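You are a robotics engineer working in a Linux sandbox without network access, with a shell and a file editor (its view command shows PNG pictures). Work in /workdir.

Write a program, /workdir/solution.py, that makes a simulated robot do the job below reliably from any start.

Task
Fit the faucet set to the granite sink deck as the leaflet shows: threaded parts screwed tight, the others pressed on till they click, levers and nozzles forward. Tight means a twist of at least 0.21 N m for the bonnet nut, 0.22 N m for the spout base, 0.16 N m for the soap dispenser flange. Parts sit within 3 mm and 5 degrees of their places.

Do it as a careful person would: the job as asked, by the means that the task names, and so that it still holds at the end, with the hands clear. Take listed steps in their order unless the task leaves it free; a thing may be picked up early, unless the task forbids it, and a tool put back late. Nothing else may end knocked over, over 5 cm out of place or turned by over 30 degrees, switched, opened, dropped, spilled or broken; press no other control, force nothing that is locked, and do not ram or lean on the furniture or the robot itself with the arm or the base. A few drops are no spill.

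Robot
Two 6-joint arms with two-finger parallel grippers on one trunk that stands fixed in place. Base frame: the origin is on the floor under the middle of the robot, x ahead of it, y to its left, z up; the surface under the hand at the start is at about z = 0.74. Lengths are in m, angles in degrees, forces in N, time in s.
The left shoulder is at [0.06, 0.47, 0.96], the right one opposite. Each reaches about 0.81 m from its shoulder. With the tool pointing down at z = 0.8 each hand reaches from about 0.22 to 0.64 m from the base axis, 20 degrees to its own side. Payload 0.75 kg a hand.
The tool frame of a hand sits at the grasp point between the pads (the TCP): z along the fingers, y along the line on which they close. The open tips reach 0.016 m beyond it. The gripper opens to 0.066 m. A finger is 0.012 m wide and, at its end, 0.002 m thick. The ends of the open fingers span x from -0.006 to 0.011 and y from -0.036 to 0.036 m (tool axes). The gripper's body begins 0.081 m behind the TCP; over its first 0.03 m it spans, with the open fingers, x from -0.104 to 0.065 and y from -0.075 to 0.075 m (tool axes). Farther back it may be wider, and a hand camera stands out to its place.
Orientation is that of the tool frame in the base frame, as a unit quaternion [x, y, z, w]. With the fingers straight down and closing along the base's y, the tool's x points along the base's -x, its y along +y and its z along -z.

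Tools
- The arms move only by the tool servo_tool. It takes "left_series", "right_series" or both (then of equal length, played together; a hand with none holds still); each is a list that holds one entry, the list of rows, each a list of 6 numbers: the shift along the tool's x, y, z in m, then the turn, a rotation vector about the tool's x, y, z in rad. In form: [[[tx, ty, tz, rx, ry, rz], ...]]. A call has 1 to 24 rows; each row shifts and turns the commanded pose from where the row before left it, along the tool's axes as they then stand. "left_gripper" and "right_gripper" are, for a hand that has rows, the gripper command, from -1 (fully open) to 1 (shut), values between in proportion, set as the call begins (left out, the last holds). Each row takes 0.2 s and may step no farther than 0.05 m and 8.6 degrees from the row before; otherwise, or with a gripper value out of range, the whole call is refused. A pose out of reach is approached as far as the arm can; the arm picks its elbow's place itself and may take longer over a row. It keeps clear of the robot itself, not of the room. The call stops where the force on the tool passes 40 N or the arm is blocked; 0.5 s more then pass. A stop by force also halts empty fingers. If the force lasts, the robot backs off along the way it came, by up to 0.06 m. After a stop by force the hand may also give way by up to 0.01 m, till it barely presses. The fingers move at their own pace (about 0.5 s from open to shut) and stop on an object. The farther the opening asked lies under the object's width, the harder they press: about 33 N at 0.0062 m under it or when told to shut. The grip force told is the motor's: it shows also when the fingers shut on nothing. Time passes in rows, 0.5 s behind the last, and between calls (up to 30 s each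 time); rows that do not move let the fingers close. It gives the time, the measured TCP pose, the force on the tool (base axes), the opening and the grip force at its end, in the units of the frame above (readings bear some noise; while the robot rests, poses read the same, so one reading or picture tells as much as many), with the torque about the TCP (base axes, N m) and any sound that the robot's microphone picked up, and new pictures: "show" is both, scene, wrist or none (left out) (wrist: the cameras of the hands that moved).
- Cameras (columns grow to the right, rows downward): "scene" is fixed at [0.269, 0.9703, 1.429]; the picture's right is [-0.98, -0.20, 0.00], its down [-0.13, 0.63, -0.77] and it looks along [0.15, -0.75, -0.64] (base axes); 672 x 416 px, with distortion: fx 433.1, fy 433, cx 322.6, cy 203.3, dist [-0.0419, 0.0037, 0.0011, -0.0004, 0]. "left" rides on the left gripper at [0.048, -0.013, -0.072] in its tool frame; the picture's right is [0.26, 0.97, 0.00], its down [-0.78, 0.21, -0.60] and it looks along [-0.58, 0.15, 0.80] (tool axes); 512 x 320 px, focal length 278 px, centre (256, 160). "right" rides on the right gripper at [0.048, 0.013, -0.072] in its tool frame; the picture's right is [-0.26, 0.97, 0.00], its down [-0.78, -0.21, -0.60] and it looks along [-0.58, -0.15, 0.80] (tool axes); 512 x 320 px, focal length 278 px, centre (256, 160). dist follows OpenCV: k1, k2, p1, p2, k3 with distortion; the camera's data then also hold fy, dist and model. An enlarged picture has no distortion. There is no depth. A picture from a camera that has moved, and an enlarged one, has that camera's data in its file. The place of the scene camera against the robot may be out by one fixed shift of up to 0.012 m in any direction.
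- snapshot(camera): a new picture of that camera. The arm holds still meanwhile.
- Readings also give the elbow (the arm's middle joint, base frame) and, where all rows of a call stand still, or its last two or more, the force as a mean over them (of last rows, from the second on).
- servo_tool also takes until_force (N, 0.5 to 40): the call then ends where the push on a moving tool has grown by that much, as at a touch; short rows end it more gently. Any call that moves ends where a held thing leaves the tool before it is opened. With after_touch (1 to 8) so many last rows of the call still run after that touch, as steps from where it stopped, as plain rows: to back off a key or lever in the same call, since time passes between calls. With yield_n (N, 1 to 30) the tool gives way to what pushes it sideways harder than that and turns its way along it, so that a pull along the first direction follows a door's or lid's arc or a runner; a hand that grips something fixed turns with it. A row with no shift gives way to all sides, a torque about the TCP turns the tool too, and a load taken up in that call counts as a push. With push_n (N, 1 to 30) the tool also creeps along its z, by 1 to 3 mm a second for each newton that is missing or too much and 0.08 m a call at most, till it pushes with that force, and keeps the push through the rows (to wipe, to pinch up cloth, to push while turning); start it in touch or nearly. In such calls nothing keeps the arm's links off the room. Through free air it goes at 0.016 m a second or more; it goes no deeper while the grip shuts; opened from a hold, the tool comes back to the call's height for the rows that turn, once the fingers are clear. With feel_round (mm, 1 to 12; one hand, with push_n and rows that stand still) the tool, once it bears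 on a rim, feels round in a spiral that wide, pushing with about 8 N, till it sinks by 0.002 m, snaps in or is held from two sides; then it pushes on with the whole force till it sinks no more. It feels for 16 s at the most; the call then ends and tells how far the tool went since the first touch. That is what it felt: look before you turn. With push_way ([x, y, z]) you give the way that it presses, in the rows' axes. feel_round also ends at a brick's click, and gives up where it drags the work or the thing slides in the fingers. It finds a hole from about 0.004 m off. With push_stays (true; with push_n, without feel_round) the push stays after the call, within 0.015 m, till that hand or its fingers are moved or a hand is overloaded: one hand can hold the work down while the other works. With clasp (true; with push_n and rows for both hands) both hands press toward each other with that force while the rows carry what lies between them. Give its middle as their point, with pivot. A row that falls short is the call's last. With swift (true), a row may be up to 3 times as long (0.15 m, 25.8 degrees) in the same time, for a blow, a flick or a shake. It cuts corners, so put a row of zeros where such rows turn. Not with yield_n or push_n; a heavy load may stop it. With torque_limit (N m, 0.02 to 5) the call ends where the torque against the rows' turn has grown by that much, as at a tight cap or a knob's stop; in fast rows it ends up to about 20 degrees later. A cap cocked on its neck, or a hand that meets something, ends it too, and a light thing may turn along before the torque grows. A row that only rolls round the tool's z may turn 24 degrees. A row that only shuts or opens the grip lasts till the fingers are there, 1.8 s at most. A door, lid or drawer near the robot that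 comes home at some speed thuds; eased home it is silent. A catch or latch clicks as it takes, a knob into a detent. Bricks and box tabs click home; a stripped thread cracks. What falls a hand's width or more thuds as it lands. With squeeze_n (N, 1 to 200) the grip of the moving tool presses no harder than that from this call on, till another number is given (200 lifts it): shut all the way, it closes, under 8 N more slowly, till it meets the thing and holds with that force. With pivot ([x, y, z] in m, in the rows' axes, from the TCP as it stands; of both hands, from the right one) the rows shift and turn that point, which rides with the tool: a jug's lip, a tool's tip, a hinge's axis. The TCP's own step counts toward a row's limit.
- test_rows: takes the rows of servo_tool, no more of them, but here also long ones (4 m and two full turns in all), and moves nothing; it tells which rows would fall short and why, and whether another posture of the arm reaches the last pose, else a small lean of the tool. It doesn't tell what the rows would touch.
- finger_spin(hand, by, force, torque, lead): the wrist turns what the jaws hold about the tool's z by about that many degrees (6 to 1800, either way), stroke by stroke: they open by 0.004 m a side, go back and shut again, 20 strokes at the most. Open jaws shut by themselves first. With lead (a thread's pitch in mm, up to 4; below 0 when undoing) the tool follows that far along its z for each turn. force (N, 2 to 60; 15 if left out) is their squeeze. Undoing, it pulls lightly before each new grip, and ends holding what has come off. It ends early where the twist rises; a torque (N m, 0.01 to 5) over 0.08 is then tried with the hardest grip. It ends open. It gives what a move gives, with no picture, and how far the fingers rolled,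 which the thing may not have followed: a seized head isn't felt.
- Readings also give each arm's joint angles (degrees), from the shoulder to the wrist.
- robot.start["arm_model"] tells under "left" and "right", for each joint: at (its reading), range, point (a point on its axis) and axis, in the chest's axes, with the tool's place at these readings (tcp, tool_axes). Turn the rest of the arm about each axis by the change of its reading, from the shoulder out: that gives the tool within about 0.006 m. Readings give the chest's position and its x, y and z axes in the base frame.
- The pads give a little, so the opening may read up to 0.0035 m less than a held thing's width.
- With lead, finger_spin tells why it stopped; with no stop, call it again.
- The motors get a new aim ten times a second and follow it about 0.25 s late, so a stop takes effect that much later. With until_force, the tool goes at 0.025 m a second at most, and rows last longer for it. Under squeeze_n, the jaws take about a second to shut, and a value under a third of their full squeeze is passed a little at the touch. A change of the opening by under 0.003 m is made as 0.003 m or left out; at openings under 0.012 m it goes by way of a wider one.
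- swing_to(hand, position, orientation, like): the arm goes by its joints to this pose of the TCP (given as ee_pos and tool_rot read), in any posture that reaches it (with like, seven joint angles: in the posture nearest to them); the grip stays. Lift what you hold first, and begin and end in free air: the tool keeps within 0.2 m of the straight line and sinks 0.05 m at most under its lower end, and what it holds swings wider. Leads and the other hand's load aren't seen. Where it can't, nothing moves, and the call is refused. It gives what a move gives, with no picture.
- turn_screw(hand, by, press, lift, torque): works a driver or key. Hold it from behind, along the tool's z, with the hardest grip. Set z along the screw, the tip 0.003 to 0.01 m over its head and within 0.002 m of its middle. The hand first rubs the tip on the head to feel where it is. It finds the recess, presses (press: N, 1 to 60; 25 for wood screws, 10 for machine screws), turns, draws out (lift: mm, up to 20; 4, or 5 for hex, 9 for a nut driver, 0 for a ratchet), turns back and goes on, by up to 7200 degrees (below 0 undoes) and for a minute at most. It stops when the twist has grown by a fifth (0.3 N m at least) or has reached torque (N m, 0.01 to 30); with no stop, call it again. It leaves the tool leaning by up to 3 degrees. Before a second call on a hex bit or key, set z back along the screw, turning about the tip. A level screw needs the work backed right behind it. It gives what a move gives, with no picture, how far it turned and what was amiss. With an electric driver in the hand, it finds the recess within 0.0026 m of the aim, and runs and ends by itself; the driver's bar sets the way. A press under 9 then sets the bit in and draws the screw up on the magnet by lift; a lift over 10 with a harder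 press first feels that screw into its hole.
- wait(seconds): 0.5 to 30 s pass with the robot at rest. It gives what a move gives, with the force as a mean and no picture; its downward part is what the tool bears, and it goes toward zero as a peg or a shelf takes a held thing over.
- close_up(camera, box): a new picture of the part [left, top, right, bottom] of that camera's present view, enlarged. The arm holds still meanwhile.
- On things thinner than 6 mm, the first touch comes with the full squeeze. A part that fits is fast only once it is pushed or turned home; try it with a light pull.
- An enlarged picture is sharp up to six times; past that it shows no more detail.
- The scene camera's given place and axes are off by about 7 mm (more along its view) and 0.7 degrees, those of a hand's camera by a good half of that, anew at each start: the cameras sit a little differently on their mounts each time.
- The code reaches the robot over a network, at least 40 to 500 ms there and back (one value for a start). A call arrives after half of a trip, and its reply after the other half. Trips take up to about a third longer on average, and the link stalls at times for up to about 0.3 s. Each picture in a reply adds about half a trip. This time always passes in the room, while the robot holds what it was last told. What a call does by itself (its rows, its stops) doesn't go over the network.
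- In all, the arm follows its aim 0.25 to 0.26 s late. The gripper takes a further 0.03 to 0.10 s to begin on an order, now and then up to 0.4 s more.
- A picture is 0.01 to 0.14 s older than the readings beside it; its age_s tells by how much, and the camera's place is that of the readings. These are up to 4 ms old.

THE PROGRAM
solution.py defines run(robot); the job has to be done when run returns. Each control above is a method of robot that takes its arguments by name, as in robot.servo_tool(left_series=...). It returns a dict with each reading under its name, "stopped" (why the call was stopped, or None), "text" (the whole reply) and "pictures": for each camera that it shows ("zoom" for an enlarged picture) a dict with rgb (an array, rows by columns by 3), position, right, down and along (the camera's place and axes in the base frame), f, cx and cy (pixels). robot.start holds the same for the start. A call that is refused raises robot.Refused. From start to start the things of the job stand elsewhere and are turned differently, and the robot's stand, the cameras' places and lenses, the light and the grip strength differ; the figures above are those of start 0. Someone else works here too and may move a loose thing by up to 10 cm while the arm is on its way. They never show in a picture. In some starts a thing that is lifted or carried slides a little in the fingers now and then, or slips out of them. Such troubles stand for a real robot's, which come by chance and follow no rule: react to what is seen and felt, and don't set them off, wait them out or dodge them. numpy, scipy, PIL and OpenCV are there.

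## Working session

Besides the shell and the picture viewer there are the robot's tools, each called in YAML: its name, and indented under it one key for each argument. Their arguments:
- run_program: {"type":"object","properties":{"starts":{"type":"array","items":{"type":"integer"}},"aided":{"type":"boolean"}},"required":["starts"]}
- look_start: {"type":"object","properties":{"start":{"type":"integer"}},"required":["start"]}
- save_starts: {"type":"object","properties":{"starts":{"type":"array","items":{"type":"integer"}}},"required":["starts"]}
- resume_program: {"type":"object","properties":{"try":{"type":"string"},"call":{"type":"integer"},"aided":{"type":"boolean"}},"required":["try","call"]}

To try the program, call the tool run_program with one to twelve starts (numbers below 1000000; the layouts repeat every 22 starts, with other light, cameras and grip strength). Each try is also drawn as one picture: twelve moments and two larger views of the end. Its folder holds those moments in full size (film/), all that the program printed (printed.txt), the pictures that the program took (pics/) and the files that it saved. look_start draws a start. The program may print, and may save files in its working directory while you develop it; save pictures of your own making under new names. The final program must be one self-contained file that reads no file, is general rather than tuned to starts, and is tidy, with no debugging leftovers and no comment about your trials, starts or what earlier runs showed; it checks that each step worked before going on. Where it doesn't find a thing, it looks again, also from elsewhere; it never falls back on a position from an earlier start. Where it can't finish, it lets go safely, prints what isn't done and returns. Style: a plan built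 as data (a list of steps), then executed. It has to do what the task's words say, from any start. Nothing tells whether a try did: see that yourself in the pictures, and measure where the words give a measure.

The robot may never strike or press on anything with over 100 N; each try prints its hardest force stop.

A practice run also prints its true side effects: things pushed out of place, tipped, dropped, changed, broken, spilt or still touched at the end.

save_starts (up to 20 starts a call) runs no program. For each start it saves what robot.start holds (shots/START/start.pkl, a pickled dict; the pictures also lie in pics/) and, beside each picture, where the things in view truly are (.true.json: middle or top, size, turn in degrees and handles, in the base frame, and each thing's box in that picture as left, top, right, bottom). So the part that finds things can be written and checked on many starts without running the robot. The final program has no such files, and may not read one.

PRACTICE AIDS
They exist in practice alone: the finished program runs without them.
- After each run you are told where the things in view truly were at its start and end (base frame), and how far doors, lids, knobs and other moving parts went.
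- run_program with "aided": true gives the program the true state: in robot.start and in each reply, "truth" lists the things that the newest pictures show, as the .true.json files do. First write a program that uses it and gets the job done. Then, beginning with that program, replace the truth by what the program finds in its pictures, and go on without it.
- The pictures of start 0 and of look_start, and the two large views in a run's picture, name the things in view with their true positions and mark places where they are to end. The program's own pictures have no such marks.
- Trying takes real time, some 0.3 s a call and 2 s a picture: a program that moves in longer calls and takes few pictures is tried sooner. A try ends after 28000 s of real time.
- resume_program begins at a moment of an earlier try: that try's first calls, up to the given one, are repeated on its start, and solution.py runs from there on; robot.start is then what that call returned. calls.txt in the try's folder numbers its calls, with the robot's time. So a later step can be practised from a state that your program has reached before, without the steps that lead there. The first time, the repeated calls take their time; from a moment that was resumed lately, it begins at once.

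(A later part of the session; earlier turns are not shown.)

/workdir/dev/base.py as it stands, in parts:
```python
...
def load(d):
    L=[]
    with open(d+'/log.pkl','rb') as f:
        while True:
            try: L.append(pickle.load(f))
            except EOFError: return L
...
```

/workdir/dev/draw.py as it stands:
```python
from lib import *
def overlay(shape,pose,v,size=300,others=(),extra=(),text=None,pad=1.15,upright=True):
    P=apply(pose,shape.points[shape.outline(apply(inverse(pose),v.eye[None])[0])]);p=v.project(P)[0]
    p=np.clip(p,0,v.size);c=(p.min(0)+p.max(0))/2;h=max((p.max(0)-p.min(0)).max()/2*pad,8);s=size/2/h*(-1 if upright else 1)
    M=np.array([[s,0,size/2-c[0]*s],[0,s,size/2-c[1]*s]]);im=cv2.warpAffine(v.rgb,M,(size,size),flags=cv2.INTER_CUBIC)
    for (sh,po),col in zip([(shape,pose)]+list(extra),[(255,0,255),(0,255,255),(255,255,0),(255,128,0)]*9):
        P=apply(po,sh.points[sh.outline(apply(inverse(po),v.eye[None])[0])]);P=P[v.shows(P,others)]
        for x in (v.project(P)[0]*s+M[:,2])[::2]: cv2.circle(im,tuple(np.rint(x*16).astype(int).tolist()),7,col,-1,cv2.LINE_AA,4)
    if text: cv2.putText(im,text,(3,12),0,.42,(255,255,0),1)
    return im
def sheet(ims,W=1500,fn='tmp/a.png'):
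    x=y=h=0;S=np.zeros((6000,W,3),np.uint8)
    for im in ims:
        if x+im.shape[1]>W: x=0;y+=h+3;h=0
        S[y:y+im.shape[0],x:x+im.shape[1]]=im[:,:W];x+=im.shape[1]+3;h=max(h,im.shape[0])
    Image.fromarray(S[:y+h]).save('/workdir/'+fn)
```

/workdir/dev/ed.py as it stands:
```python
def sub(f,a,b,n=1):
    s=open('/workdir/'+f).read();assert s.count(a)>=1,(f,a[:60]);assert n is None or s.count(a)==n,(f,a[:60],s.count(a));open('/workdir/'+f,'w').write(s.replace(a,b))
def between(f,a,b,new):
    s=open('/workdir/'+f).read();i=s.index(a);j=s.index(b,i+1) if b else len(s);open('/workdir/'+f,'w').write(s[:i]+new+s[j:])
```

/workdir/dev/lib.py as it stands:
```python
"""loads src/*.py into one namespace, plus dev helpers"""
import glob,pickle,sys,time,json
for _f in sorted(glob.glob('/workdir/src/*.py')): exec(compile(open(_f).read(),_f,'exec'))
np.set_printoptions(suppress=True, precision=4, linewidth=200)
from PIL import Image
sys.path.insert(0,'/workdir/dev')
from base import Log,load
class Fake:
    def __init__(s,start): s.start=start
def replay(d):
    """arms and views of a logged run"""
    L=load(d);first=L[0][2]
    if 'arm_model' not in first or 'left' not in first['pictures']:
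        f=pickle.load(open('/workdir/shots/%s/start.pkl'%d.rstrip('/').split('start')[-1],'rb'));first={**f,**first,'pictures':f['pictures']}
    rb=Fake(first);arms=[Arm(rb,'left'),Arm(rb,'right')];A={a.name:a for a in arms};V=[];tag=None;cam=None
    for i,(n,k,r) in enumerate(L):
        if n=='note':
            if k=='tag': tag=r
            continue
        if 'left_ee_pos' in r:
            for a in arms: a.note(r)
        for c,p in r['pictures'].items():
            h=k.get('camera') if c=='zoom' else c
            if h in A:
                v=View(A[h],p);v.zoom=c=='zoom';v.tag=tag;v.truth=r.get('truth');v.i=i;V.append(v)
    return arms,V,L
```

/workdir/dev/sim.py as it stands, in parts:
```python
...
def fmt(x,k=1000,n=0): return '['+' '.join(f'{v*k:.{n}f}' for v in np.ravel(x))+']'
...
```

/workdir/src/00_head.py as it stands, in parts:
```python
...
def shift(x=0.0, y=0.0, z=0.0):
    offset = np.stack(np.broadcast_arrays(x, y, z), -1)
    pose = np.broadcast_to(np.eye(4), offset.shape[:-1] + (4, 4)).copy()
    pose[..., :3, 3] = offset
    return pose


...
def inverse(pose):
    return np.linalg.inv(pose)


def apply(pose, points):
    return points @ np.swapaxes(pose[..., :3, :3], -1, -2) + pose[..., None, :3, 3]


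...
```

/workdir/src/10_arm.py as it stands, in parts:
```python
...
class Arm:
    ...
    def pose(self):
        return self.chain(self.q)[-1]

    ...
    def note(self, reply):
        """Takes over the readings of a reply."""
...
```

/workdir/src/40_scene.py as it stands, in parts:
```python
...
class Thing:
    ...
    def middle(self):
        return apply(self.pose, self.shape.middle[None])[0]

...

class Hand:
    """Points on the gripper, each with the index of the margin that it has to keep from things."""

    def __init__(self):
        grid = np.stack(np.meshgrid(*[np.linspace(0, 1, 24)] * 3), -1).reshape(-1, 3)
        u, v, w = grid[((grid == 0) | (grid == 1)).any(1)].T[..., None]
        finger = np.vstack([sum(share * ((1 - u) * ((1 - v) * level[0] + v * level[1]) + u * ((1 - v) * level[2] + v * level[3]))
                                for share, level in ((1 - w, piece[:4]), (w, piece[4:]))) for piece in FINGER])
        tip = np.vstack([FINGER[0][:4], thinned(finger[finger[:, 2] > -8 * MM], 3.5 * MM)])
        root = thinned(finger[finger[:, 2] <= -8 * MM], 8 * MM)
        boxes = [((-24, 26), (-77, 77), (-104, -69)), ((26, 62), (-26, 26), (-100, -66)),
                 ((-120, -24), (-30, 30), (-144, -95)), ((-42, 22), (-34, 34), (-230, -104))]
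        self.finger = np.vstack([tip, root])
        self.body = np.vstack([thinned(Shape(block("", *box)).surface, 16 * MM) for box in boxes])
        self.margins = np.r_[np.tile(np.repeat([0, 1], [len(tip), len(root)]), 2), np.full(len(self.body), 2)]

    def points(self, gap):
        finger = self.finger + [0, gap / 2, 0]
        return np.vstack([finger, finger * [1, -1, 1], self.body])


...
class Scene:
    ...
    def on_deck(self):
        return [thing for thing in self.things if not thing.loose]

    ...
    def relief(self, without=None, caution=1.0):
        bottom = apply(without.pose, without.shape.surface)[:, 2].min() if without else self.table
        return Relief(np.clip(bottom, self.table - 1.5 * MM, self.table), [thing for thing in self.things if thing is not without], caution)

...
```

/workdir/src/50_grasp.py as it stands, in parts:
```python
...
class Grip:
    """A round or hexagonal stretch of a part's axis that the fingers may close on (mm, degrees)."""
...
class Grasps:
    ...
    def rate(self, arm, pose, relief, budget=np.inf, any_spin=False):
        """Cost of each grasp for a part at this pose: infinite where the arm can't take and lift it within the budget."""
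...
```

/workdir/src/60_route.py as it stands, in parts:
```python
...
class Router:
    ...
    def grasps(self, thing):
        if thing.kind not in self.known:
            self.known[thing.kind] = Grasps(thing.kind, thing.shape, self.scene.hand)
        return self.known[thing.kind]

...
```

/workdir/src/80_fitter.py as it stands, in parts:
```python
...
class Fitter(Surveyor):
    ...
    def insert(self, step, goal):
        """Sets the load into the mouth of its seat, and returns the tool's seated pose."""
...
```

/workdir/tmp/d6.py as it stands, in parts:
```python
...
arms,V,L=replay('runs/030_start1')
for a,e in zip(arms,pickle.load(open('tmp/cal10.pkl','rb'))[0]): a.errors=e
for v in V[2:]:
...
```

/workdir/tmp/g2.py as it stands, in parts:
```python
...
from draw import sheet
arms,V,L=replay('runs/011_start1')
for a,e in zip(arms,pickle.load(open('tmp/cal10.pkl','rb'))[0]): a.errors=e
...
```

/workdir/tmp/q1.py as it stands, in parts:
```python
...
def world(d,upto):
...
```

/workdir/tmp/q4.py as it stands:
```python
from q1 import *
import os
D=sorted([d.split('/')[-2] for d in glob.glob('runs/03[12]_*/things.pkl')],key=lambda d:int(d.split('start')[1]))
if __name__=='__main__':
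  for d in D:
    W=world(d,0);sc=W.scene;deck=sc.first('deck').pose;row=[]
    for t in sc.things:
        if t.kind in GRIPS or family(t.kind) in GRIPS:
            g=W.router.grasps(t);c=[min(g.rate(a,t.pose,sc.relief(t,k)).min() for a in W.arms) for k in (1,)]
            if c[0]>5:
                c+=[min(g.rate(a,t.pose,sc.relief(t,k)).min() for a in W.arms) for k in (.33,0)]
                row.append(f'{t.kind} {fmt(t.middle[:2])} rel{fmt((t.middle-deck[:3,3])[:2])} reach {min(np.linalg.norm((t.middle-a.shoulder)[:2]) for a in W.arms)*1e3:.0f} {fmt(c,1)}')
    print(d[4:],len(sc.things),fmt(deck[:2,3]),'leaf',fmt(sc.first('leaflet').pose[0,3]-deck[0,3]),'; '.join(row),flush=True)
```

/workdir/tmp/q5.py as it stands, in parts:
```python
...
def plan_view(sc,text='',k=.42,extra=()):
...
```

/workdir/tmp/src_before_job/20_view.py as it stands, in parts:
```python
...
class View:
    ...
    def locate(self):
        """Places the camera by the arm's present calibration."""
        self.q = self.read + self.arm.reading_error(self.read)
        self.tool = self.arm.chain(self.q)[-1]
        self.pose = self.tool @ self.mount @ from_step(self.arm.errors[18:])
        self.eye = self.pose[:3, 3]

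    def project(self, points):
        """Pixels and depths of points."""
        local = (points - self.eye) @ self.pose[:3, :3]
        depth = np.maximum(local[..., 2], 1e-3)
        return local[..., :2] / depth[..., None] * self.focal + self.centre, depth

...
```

```bash
cd /workdir && cat > tmp/q6.py <<'EOF'
from q1 import *
from draw import *
import importlib
arms,V,L=replay('runs/011_start1');E=pickle.load(open('tmp/cal10.pkl','rb'))[0]
for a,e in zip(arms,E): a.errors=e
ims=[];hand=Hand()
Z=[v for v in V if v.tag and v.tag[0]=='gripper' or (v.zoom and v.i>L.__len__()-60)]
names=sorted(glob.glob('runs/011_start1/pics/*zoom.png'))[-16:]
zs=[v for v in V if v.zoom][-16:]
for k in (1,3,5,7):
    v=zs[k];v.locate();o=arms[0] if v.arm is arms[1] else arms[1]
    r=[x for x in L[:v.i] if x[0]!='note' and 'left_ee_pos' in x[2]][-1][2];o.note(r)
    im=np.ascontiguousarray(v.rgb).copy();im=(255*(im/255.)**.6).astype(np.uint8)
    for box in [((-24, 26), (-77, 77), (-104, -69)), ((26, 62), (-26, 26), (-100, -66)),((-120, -24), (-30, 30), (-144, -95))]:
        C=np.array(list(itertools.product(*box)))*MM;p=v.project(apply(o.pose,C))[0].astype(int)
        for i in range(8):
            for b in(1,2,4):
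                if not i&b: cv2.line(im,tuple(p[i].tolist()),tuple(p[i|b].tolist()),(255,0,255),1,cv2.LINE_AA)
    ims.append(cv2.resize(im[::-1,::-1],(740,462)))
sheet(ims)
EOF
OMP_NUM_THREADS=1 python3 tmp/q6.py
```

```text
(no output)
```

View /workdir/tmp/a.png

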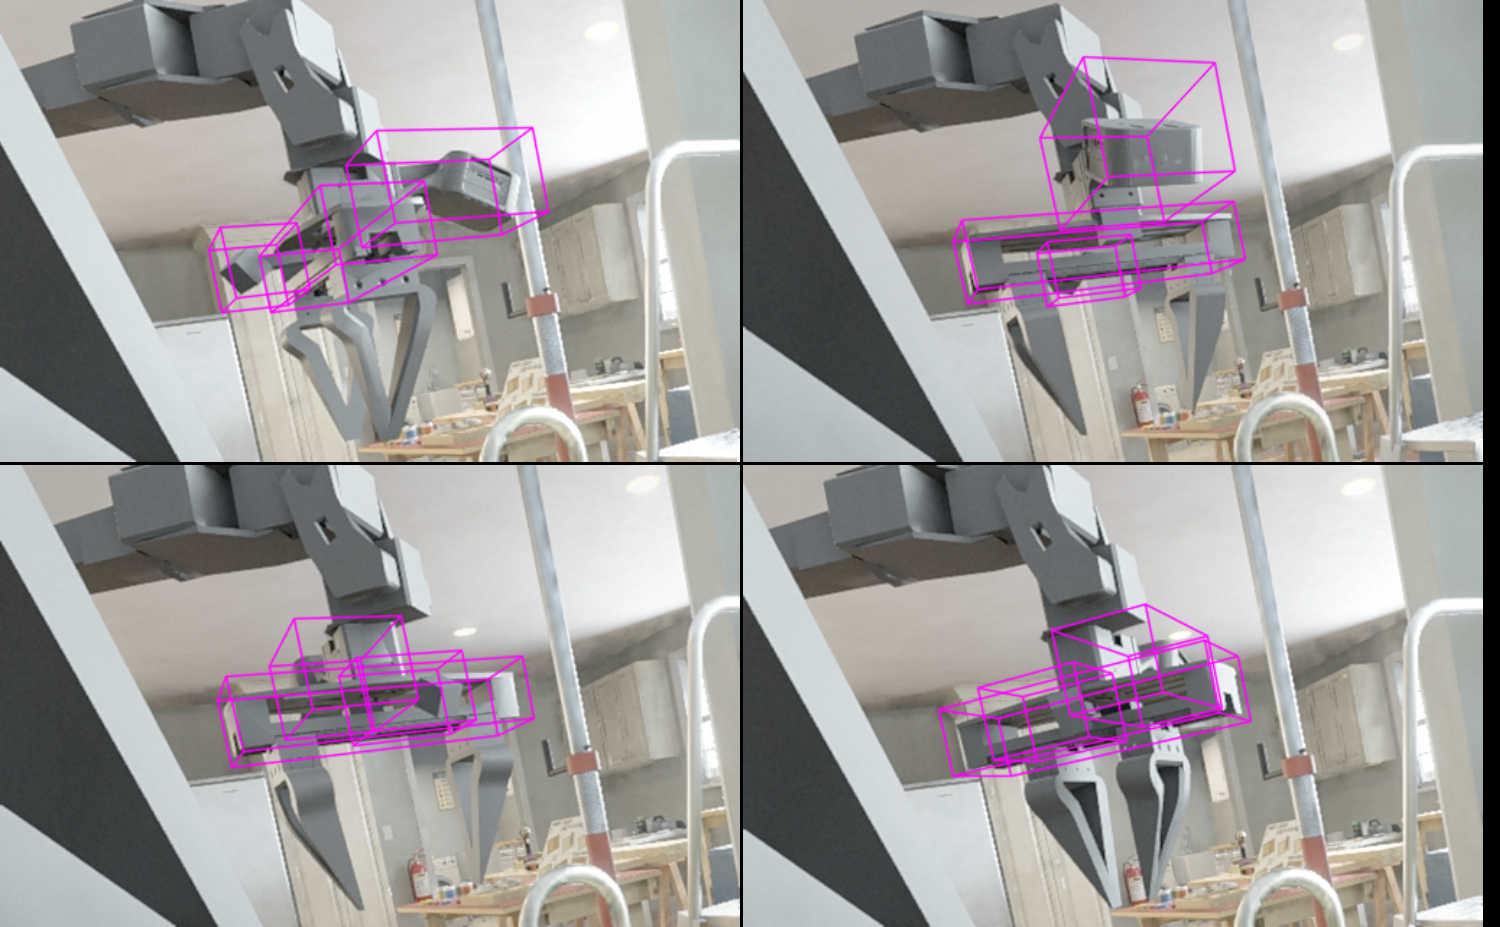

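```bash
cd /workdir && cat > tmp/q6.py <<'EOF'
from q1 import *
from draw import *
arms,V,L=replay('runs/011_start1');E=pickle.load(open('tmp/cal10.pkl','rb'))[0]
for a,e in zip(arms,E): a.errors=e
ims=[];zs=[v for v in V if v.zoom][-16:]
for k in (1,5,7,13):
    v=zs[k];v.locate();o=arms[0] if v.arm is arms[1] else arms[1]
    r=[x for x in L[:v.i] if x[0]!='note' and 'left_ee_pos' in x[2]][-1][2];o.note(r)
    cam=inverse(o.sample.tool)@o.sample.pose;c=v.project(apply(o.pose,np.array([[.04,-.01*o.side,-.083]])))[0][0];d=v.project(apply(o.pose,np.array([[.04,0,-.083]])))[1][0]
    s=-370/(.085*v.focal/d);M=np.array([[s,0,185-c[0]*s],[0,s,185-c[1]*s]]);im=cv2.warpAffine(v.rgb,M,(370,370),flags=cv2.INTER_CUBIC);im=(255*(im/255.)**.6).astype(np.uint8);im0=im.copy()
    def box(F,b,col):
        C=np.array(list(itertools.product(*b)))*MM;p=(v.project(apply(o.pose@F,C))[0]*s+M[:,2]).astype(int)
        for i in range(8):
            for b in(1,2,4):
                if not i&b: cv2.line(im,tuple(p[i].tolist()),tuple(p[i|b].tolist()),col,1,cv2.LINE_AA)
    box(cam,((-10,10),(-10,10),(-18,-2)),(255,0,255));box(np.eye(4),((-24, 26), (-77, 77), (-104, -69)),(0,255,255))
    ims.append(np.vstack([im0,im]));print(o.name,fmt(apply(inverse(o.pose),v.eye[None])),fmt(cam[:3,3]))
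sheet(ims)
EOF
OMP_NUM_THREADS=1 python3 tmp/q6.py
```

```text
  !! left [129 -420 -13] [48 -13 -72]

  !! left [417 131 -10] [48 -13 -72]

  !! left [387 -201 -10] [48 -13 -72]

  !! right [128 419 -13] [49 12 -72]
```

View /workdir/tmp/a.png

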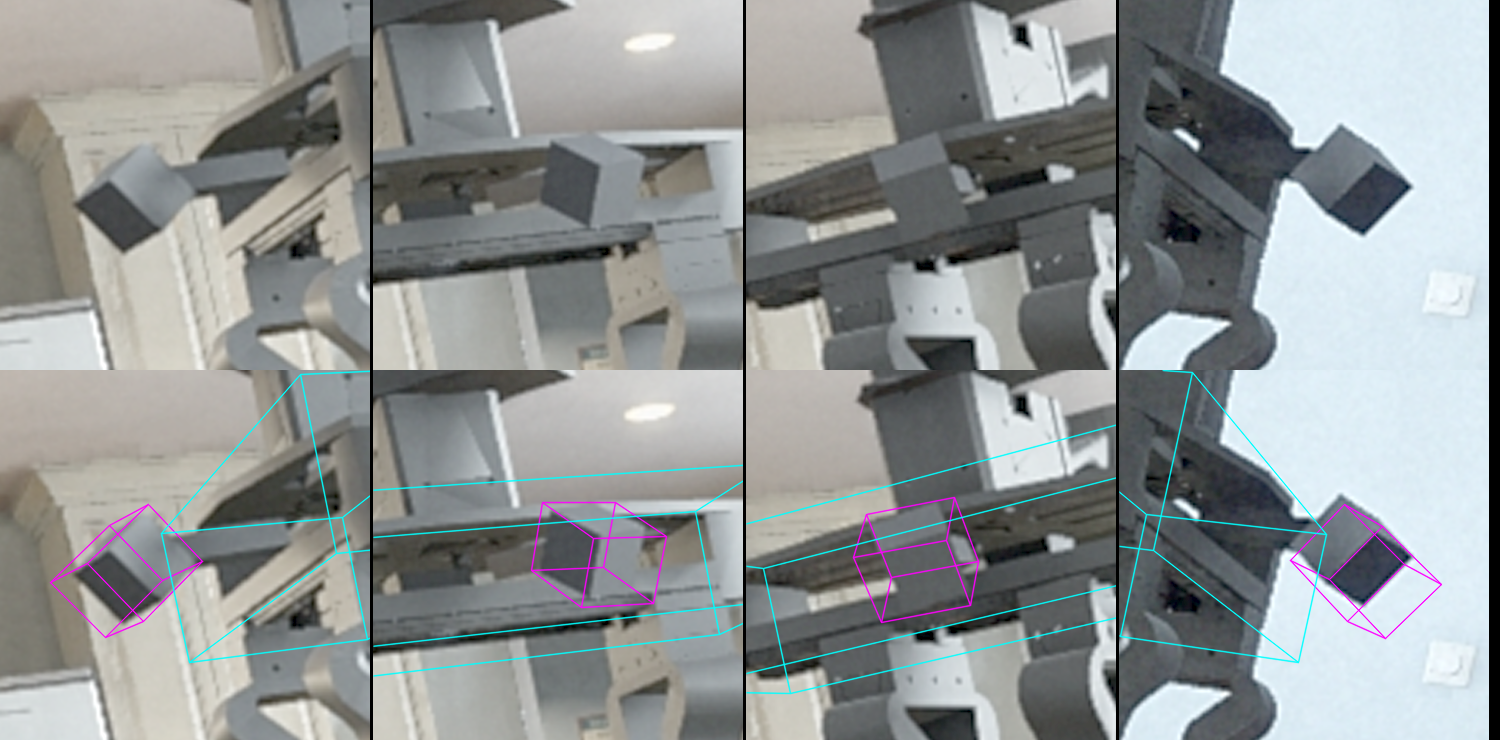

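```bash
cd /workdir && cat > tmp/e1.py <<'EOF'
import sys;sys.path.insert(0,'dev')
from ed import *
between('src/40_scene.py','        boxes = [','        self.margins = np.r_','''        boxes = [((-22, 22), (-76, 76), (-103, -71)), ((22, 44), (-16, 16), (-92, -78)), ((-118, -68), (-24, 24), (-142, -97)),
                 ((-68, -22), (-20, 20), (-135, -108)), ((-42, 22), (-34, 34), (-230, -103))]
        cube = np.array(list(itertools.product((-8, 0, 8), repeat=3))) @ [[0.26, 0.97, 0], [-0.78, 0.21, -0.6], [-0.58, 0.15, 0.8]]
        self.finger = np.vstack([tip, root])
        self.body = np.vstack([box_points(*box) for box in boxes] + [(cube + [53.5, -14.5, -80]) * [1, side, 1] for side in (1, -1)]) * MM
''')
sub('src/40_scene.py','class Hand:','''def box_points(*limits):
    """A coarse grid over the faces of a box."""
    grid = np.array(list(itertools.product(*[np.linspace(low, high, (high - low) // 17 + 2) for low, high in limits])))
    return grid[np.isclose(grid[..., None], limits).any((1, 2))]


class Hand:''')
EOF
python3 tmp/e1.py; cat > tmp/q7.py <<'EOF'
from q4 import *
print(len(Hand().body),len(Hand().finger))
GRIPS['cap'].append(Grip(11,16,35.4,45,depth=3,cost=1));GRIPS['nut'].append(Grip(10.5,15.5,32,42,sides=6,depth=3,cost=1));GRIPS['nut'].append(Grip(10.5,15.5,36,45,depth=3,cost=2))
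GRIPS['pump head'].append(Grip(15,21,23,33,depth=3,cost=1));GRIPS['holder'].append(Grip(34,40,31,41,depth=3,cost=1))
for d,kinds in (('031_start2',['cap']),('032_start4',['cap']),('031_start5',['cap','pump head']),('031_start6',['nut']),('032_start8',['pump head']),('032_start12',['nut']),('031_start13',['cap','holder']),('032_start18',['cap','nut'])):
    W=world(d,0);sc=W.scene
    for k in kinds:
        t=max([t for t in sc.things if t.kind==k],key=lambda t:t.middle[0]);g=W.router.grasps(t);P={o:o.pose for o in sc.on_deck()};row=[]
        for dx in (0,10,20,30,40,50,60,80,100):
            for o in P: o.pose=shift(-dx*MM)@P[o]
            c=np.min([g.rate(a,t.pose,sc.relief(t,.33)) for a in W.arms],0).min((1,2));row.append(f'{dx}:'+'/'.join(f'{x:.0f}' if x<99 else '-' for x in c))
        for o in P: o.pose=P[o]
        print(d[4:],k,*row,flush=True)
EOF
OMP_NUM_THREADS=1 python3 tmp/q7.py
```

```text
462 256
start2 cap 0:-/5 10:-/5 20:-/2 30:1/2 40:1/2 50:1/2 60:1/2 80:1/2 100:1/2
start4 cap 0:-/- 10:-/- 20:-/- 30:-/2 40:-/2 50:1/2 60:1/2 80:1/2 100:1/2
start5 cap 0:-/- 10:-/- 20:1/2 30:1/2 40:1/2 50:1/2 60:1/2 80:1/2 100:1/2
start5 pump head 0:-/- 10:-/- 20:-/- 30:-/7 40:-/4 50:-/4 60:-/4 80:-/4 100:-/4
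start6 nut 0:-/-/- 10:-/-/- 20:-/-/- 30:-/-/- 40:-/-/- 50:-/-/5 60:-/9/5 80:-/9/5 100:-/9/5
start8 pump head 0:-/- 10:-/- 20:-/- 30:-/- 40:-/- 50:-/- 60:-/- 80:-/- 100:-/-
start12 nut 0:-/-/- 10:-/-/- 20:-/-/- 30:-/-/- 40:-/-/- 50:-/-/- 60:-/-/10 80:-/-/8 100:-/-/8
start13 cap 0:-/- 10:-/- 20:-/- 30:-/- 40:-/- 50:-/- 60:2/2 80:2/2 100:2/2
start13 holder 0:-/- 10:-/- 20:-/- 30:-/- 40:-/- 50:-/- 60:-/- 80:-/- 100:-/-
start18 cap 0:-/- 10:-/- 20:-/- 30:-/2 40:1/2 50:1/2 60:1/2 80:1/2 100:1/2
start18 nut 0:-/-/- 10:-/-/- 20:-/-/- 30:-/-/- 40:-/-/3 50:-/-/3 60:-/-/3 80:-/-/3 100:-/-/3
```

```bash
cd /workdir
for a in "032_start8 18" "031_start13 15" "032_start18 18" "031_start9 18"; do set -- $a; OMP_NUM_THREADS=1 python3 tmp/q3.py $1 $2 | sed '/at goal/,$d' | cut -c1-220; done; cat > tmp/q8.py <<'EOF'
from q5 import *
from draw import sheet
a=plan_view(world('032_start8',0).scene,'',1.6)[250:620,380:760];b=plan_view(world('031_start13',0).scene,'',1.6)[150:520,1330:1710]
c=np.array(Image.open('shots/8/pics/000_scene.png').convert('RGB').crop((150,170,330,350)).resize((370,370),Image.BICUBIC))
d=np.array(Image.open('shots/18/pics/000_scene.png').convert('RGB').crop((220,170,400,350)).resize((350,350),Image.BICUBIC))
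sheet([a,b,c,d])
EOF
OMP_NUM_THREADS=1 python3 tmp/q8.py
```

```text
sprayer [652 435 748] deck [553 51 806] leaflet [744 63 738] goal [554 -69 803]
left 299
   8 0 95 105 0.6 [0.12 -0.25 -0.96] 3 {'stand': (1, '[7 -30 -8]'), 'spout': (7, '[7 -76 -71]')}
   9 0 95 120 0.5 [0.21 -0.47 -0.86] 2 {'stand': (3, '[4 -30 -8]'), 'spout': (6, '[-7 -76 -71]')}
   10 0 95 110 0.4 [0.15 -0.33 -0.93] 2 {'stand': (2, '[7 -30 -8]'), 'spout': (8, '[7 -76 -71]')}
right 0
holder [756 -211 739] deck [619 90 806] leaflet [782 177 738] goal [622 -30 792]
left 0
right 0
sprayer [502 395 753] deck [558 9 809] leaflet [740 21 741] goal [557 -111 804]
left 653
   0 0 105 75 5.7 [0.25 -0.20 -0.95] 1 {}
   0 0 110 70 7.1 [0.34 -0.27 -0.90] -1 {}
   0 0 110 75 4.4 [0.25 -0.28 -0.92] 0 {}
right 0
sprayer [470 236 753] deck [607 65 810] leaflet [714 30 742] goal [607 -55 806]
left 627
   0 0 50 -95 1.5 [0.32 0.25 -0.91] -3 {}
   0 0 50 -90 1.6 [0.36 0.18 -0.92] -3 {}
   0 0 50 -85 2.0 [0.39 0.10 -0.91] -3 {}
right 0
```

View /workdir/tmp/a.png

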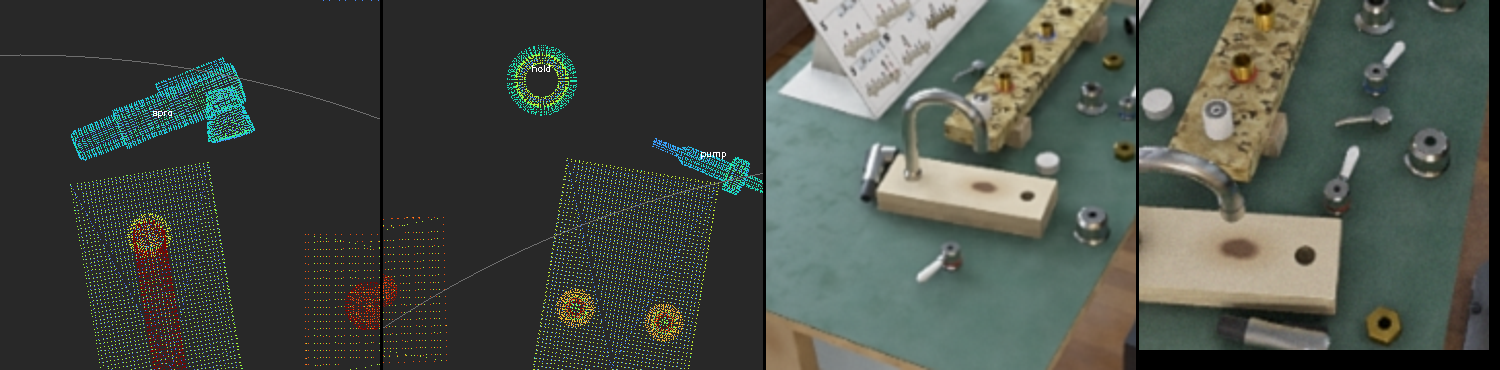

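```bash
cd /workdir; ls; wc -l src/*.py; ls dev tmp | head -100
```

```text
dev
pics
runs
shots
solution.py
src
start0
tmp
    96 src/00_head.py
   227 src/10_arm.py
   200 src/15_shapes.py
   187 src/20_view.py
   135 src/30_fit.py
   109 src/40_scene.py
   101 src/45_find.py
   142 src/50_grasp.py
   157 src/60_route.py
   189 src/70_work.py
   179 src/72_survey.py
    43 src/75_plan.py
   200 src/80_fitter.py
    96 src/90_job.py
  2061 total
dev:
__pycache__
ba.py
base.py
build.py
draw.py
ed.py
harness.py
joints.py
k2.py
kin.py
lib.py
o.sh
rz.py
sim.py
simall.sh
tune.py
world1.py

tmp:
031_start0.png
031_start11.png
031_start13.png
031_start17.png
031_start2.png
031_start5.png
031_start6.png
031_start9.png
a.png
a.py
cal0.py
cal10.pkl
cal10.py
d0.py
d1.py
d2.py
d3.py
d4.py
d5.py
d6.py
d7.py
e1.py
ext.py
fing.pkl
fit.py
fit1.py
fr.py
g.png
g2.py
h.py
j1.py
j2.py
j3.py
j4.py
j5.py
j6.py
j7.py
j8.py
j9.py
jj.py
l1.py
l2.py
l3.py
l4.py
l5.py
l6.py
o1.txt
o2
o2.txt
p1.py
p2.py
p3.py
p4.py
poses1.pkl
prof.py
prof2.py
prof3.py
prof4.py
prof5.py
prof6.py
prof7.py
q1.py
q2.py
q2b.py
q3.py
q4.py
q5.py
q6.py
q7.py
q8.py
r1.py
s1.py
scene0.png
scene12.png
scene18.png
scene6.png
ser.pkl
sheet.py
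sheet10.py
simA.txt
```

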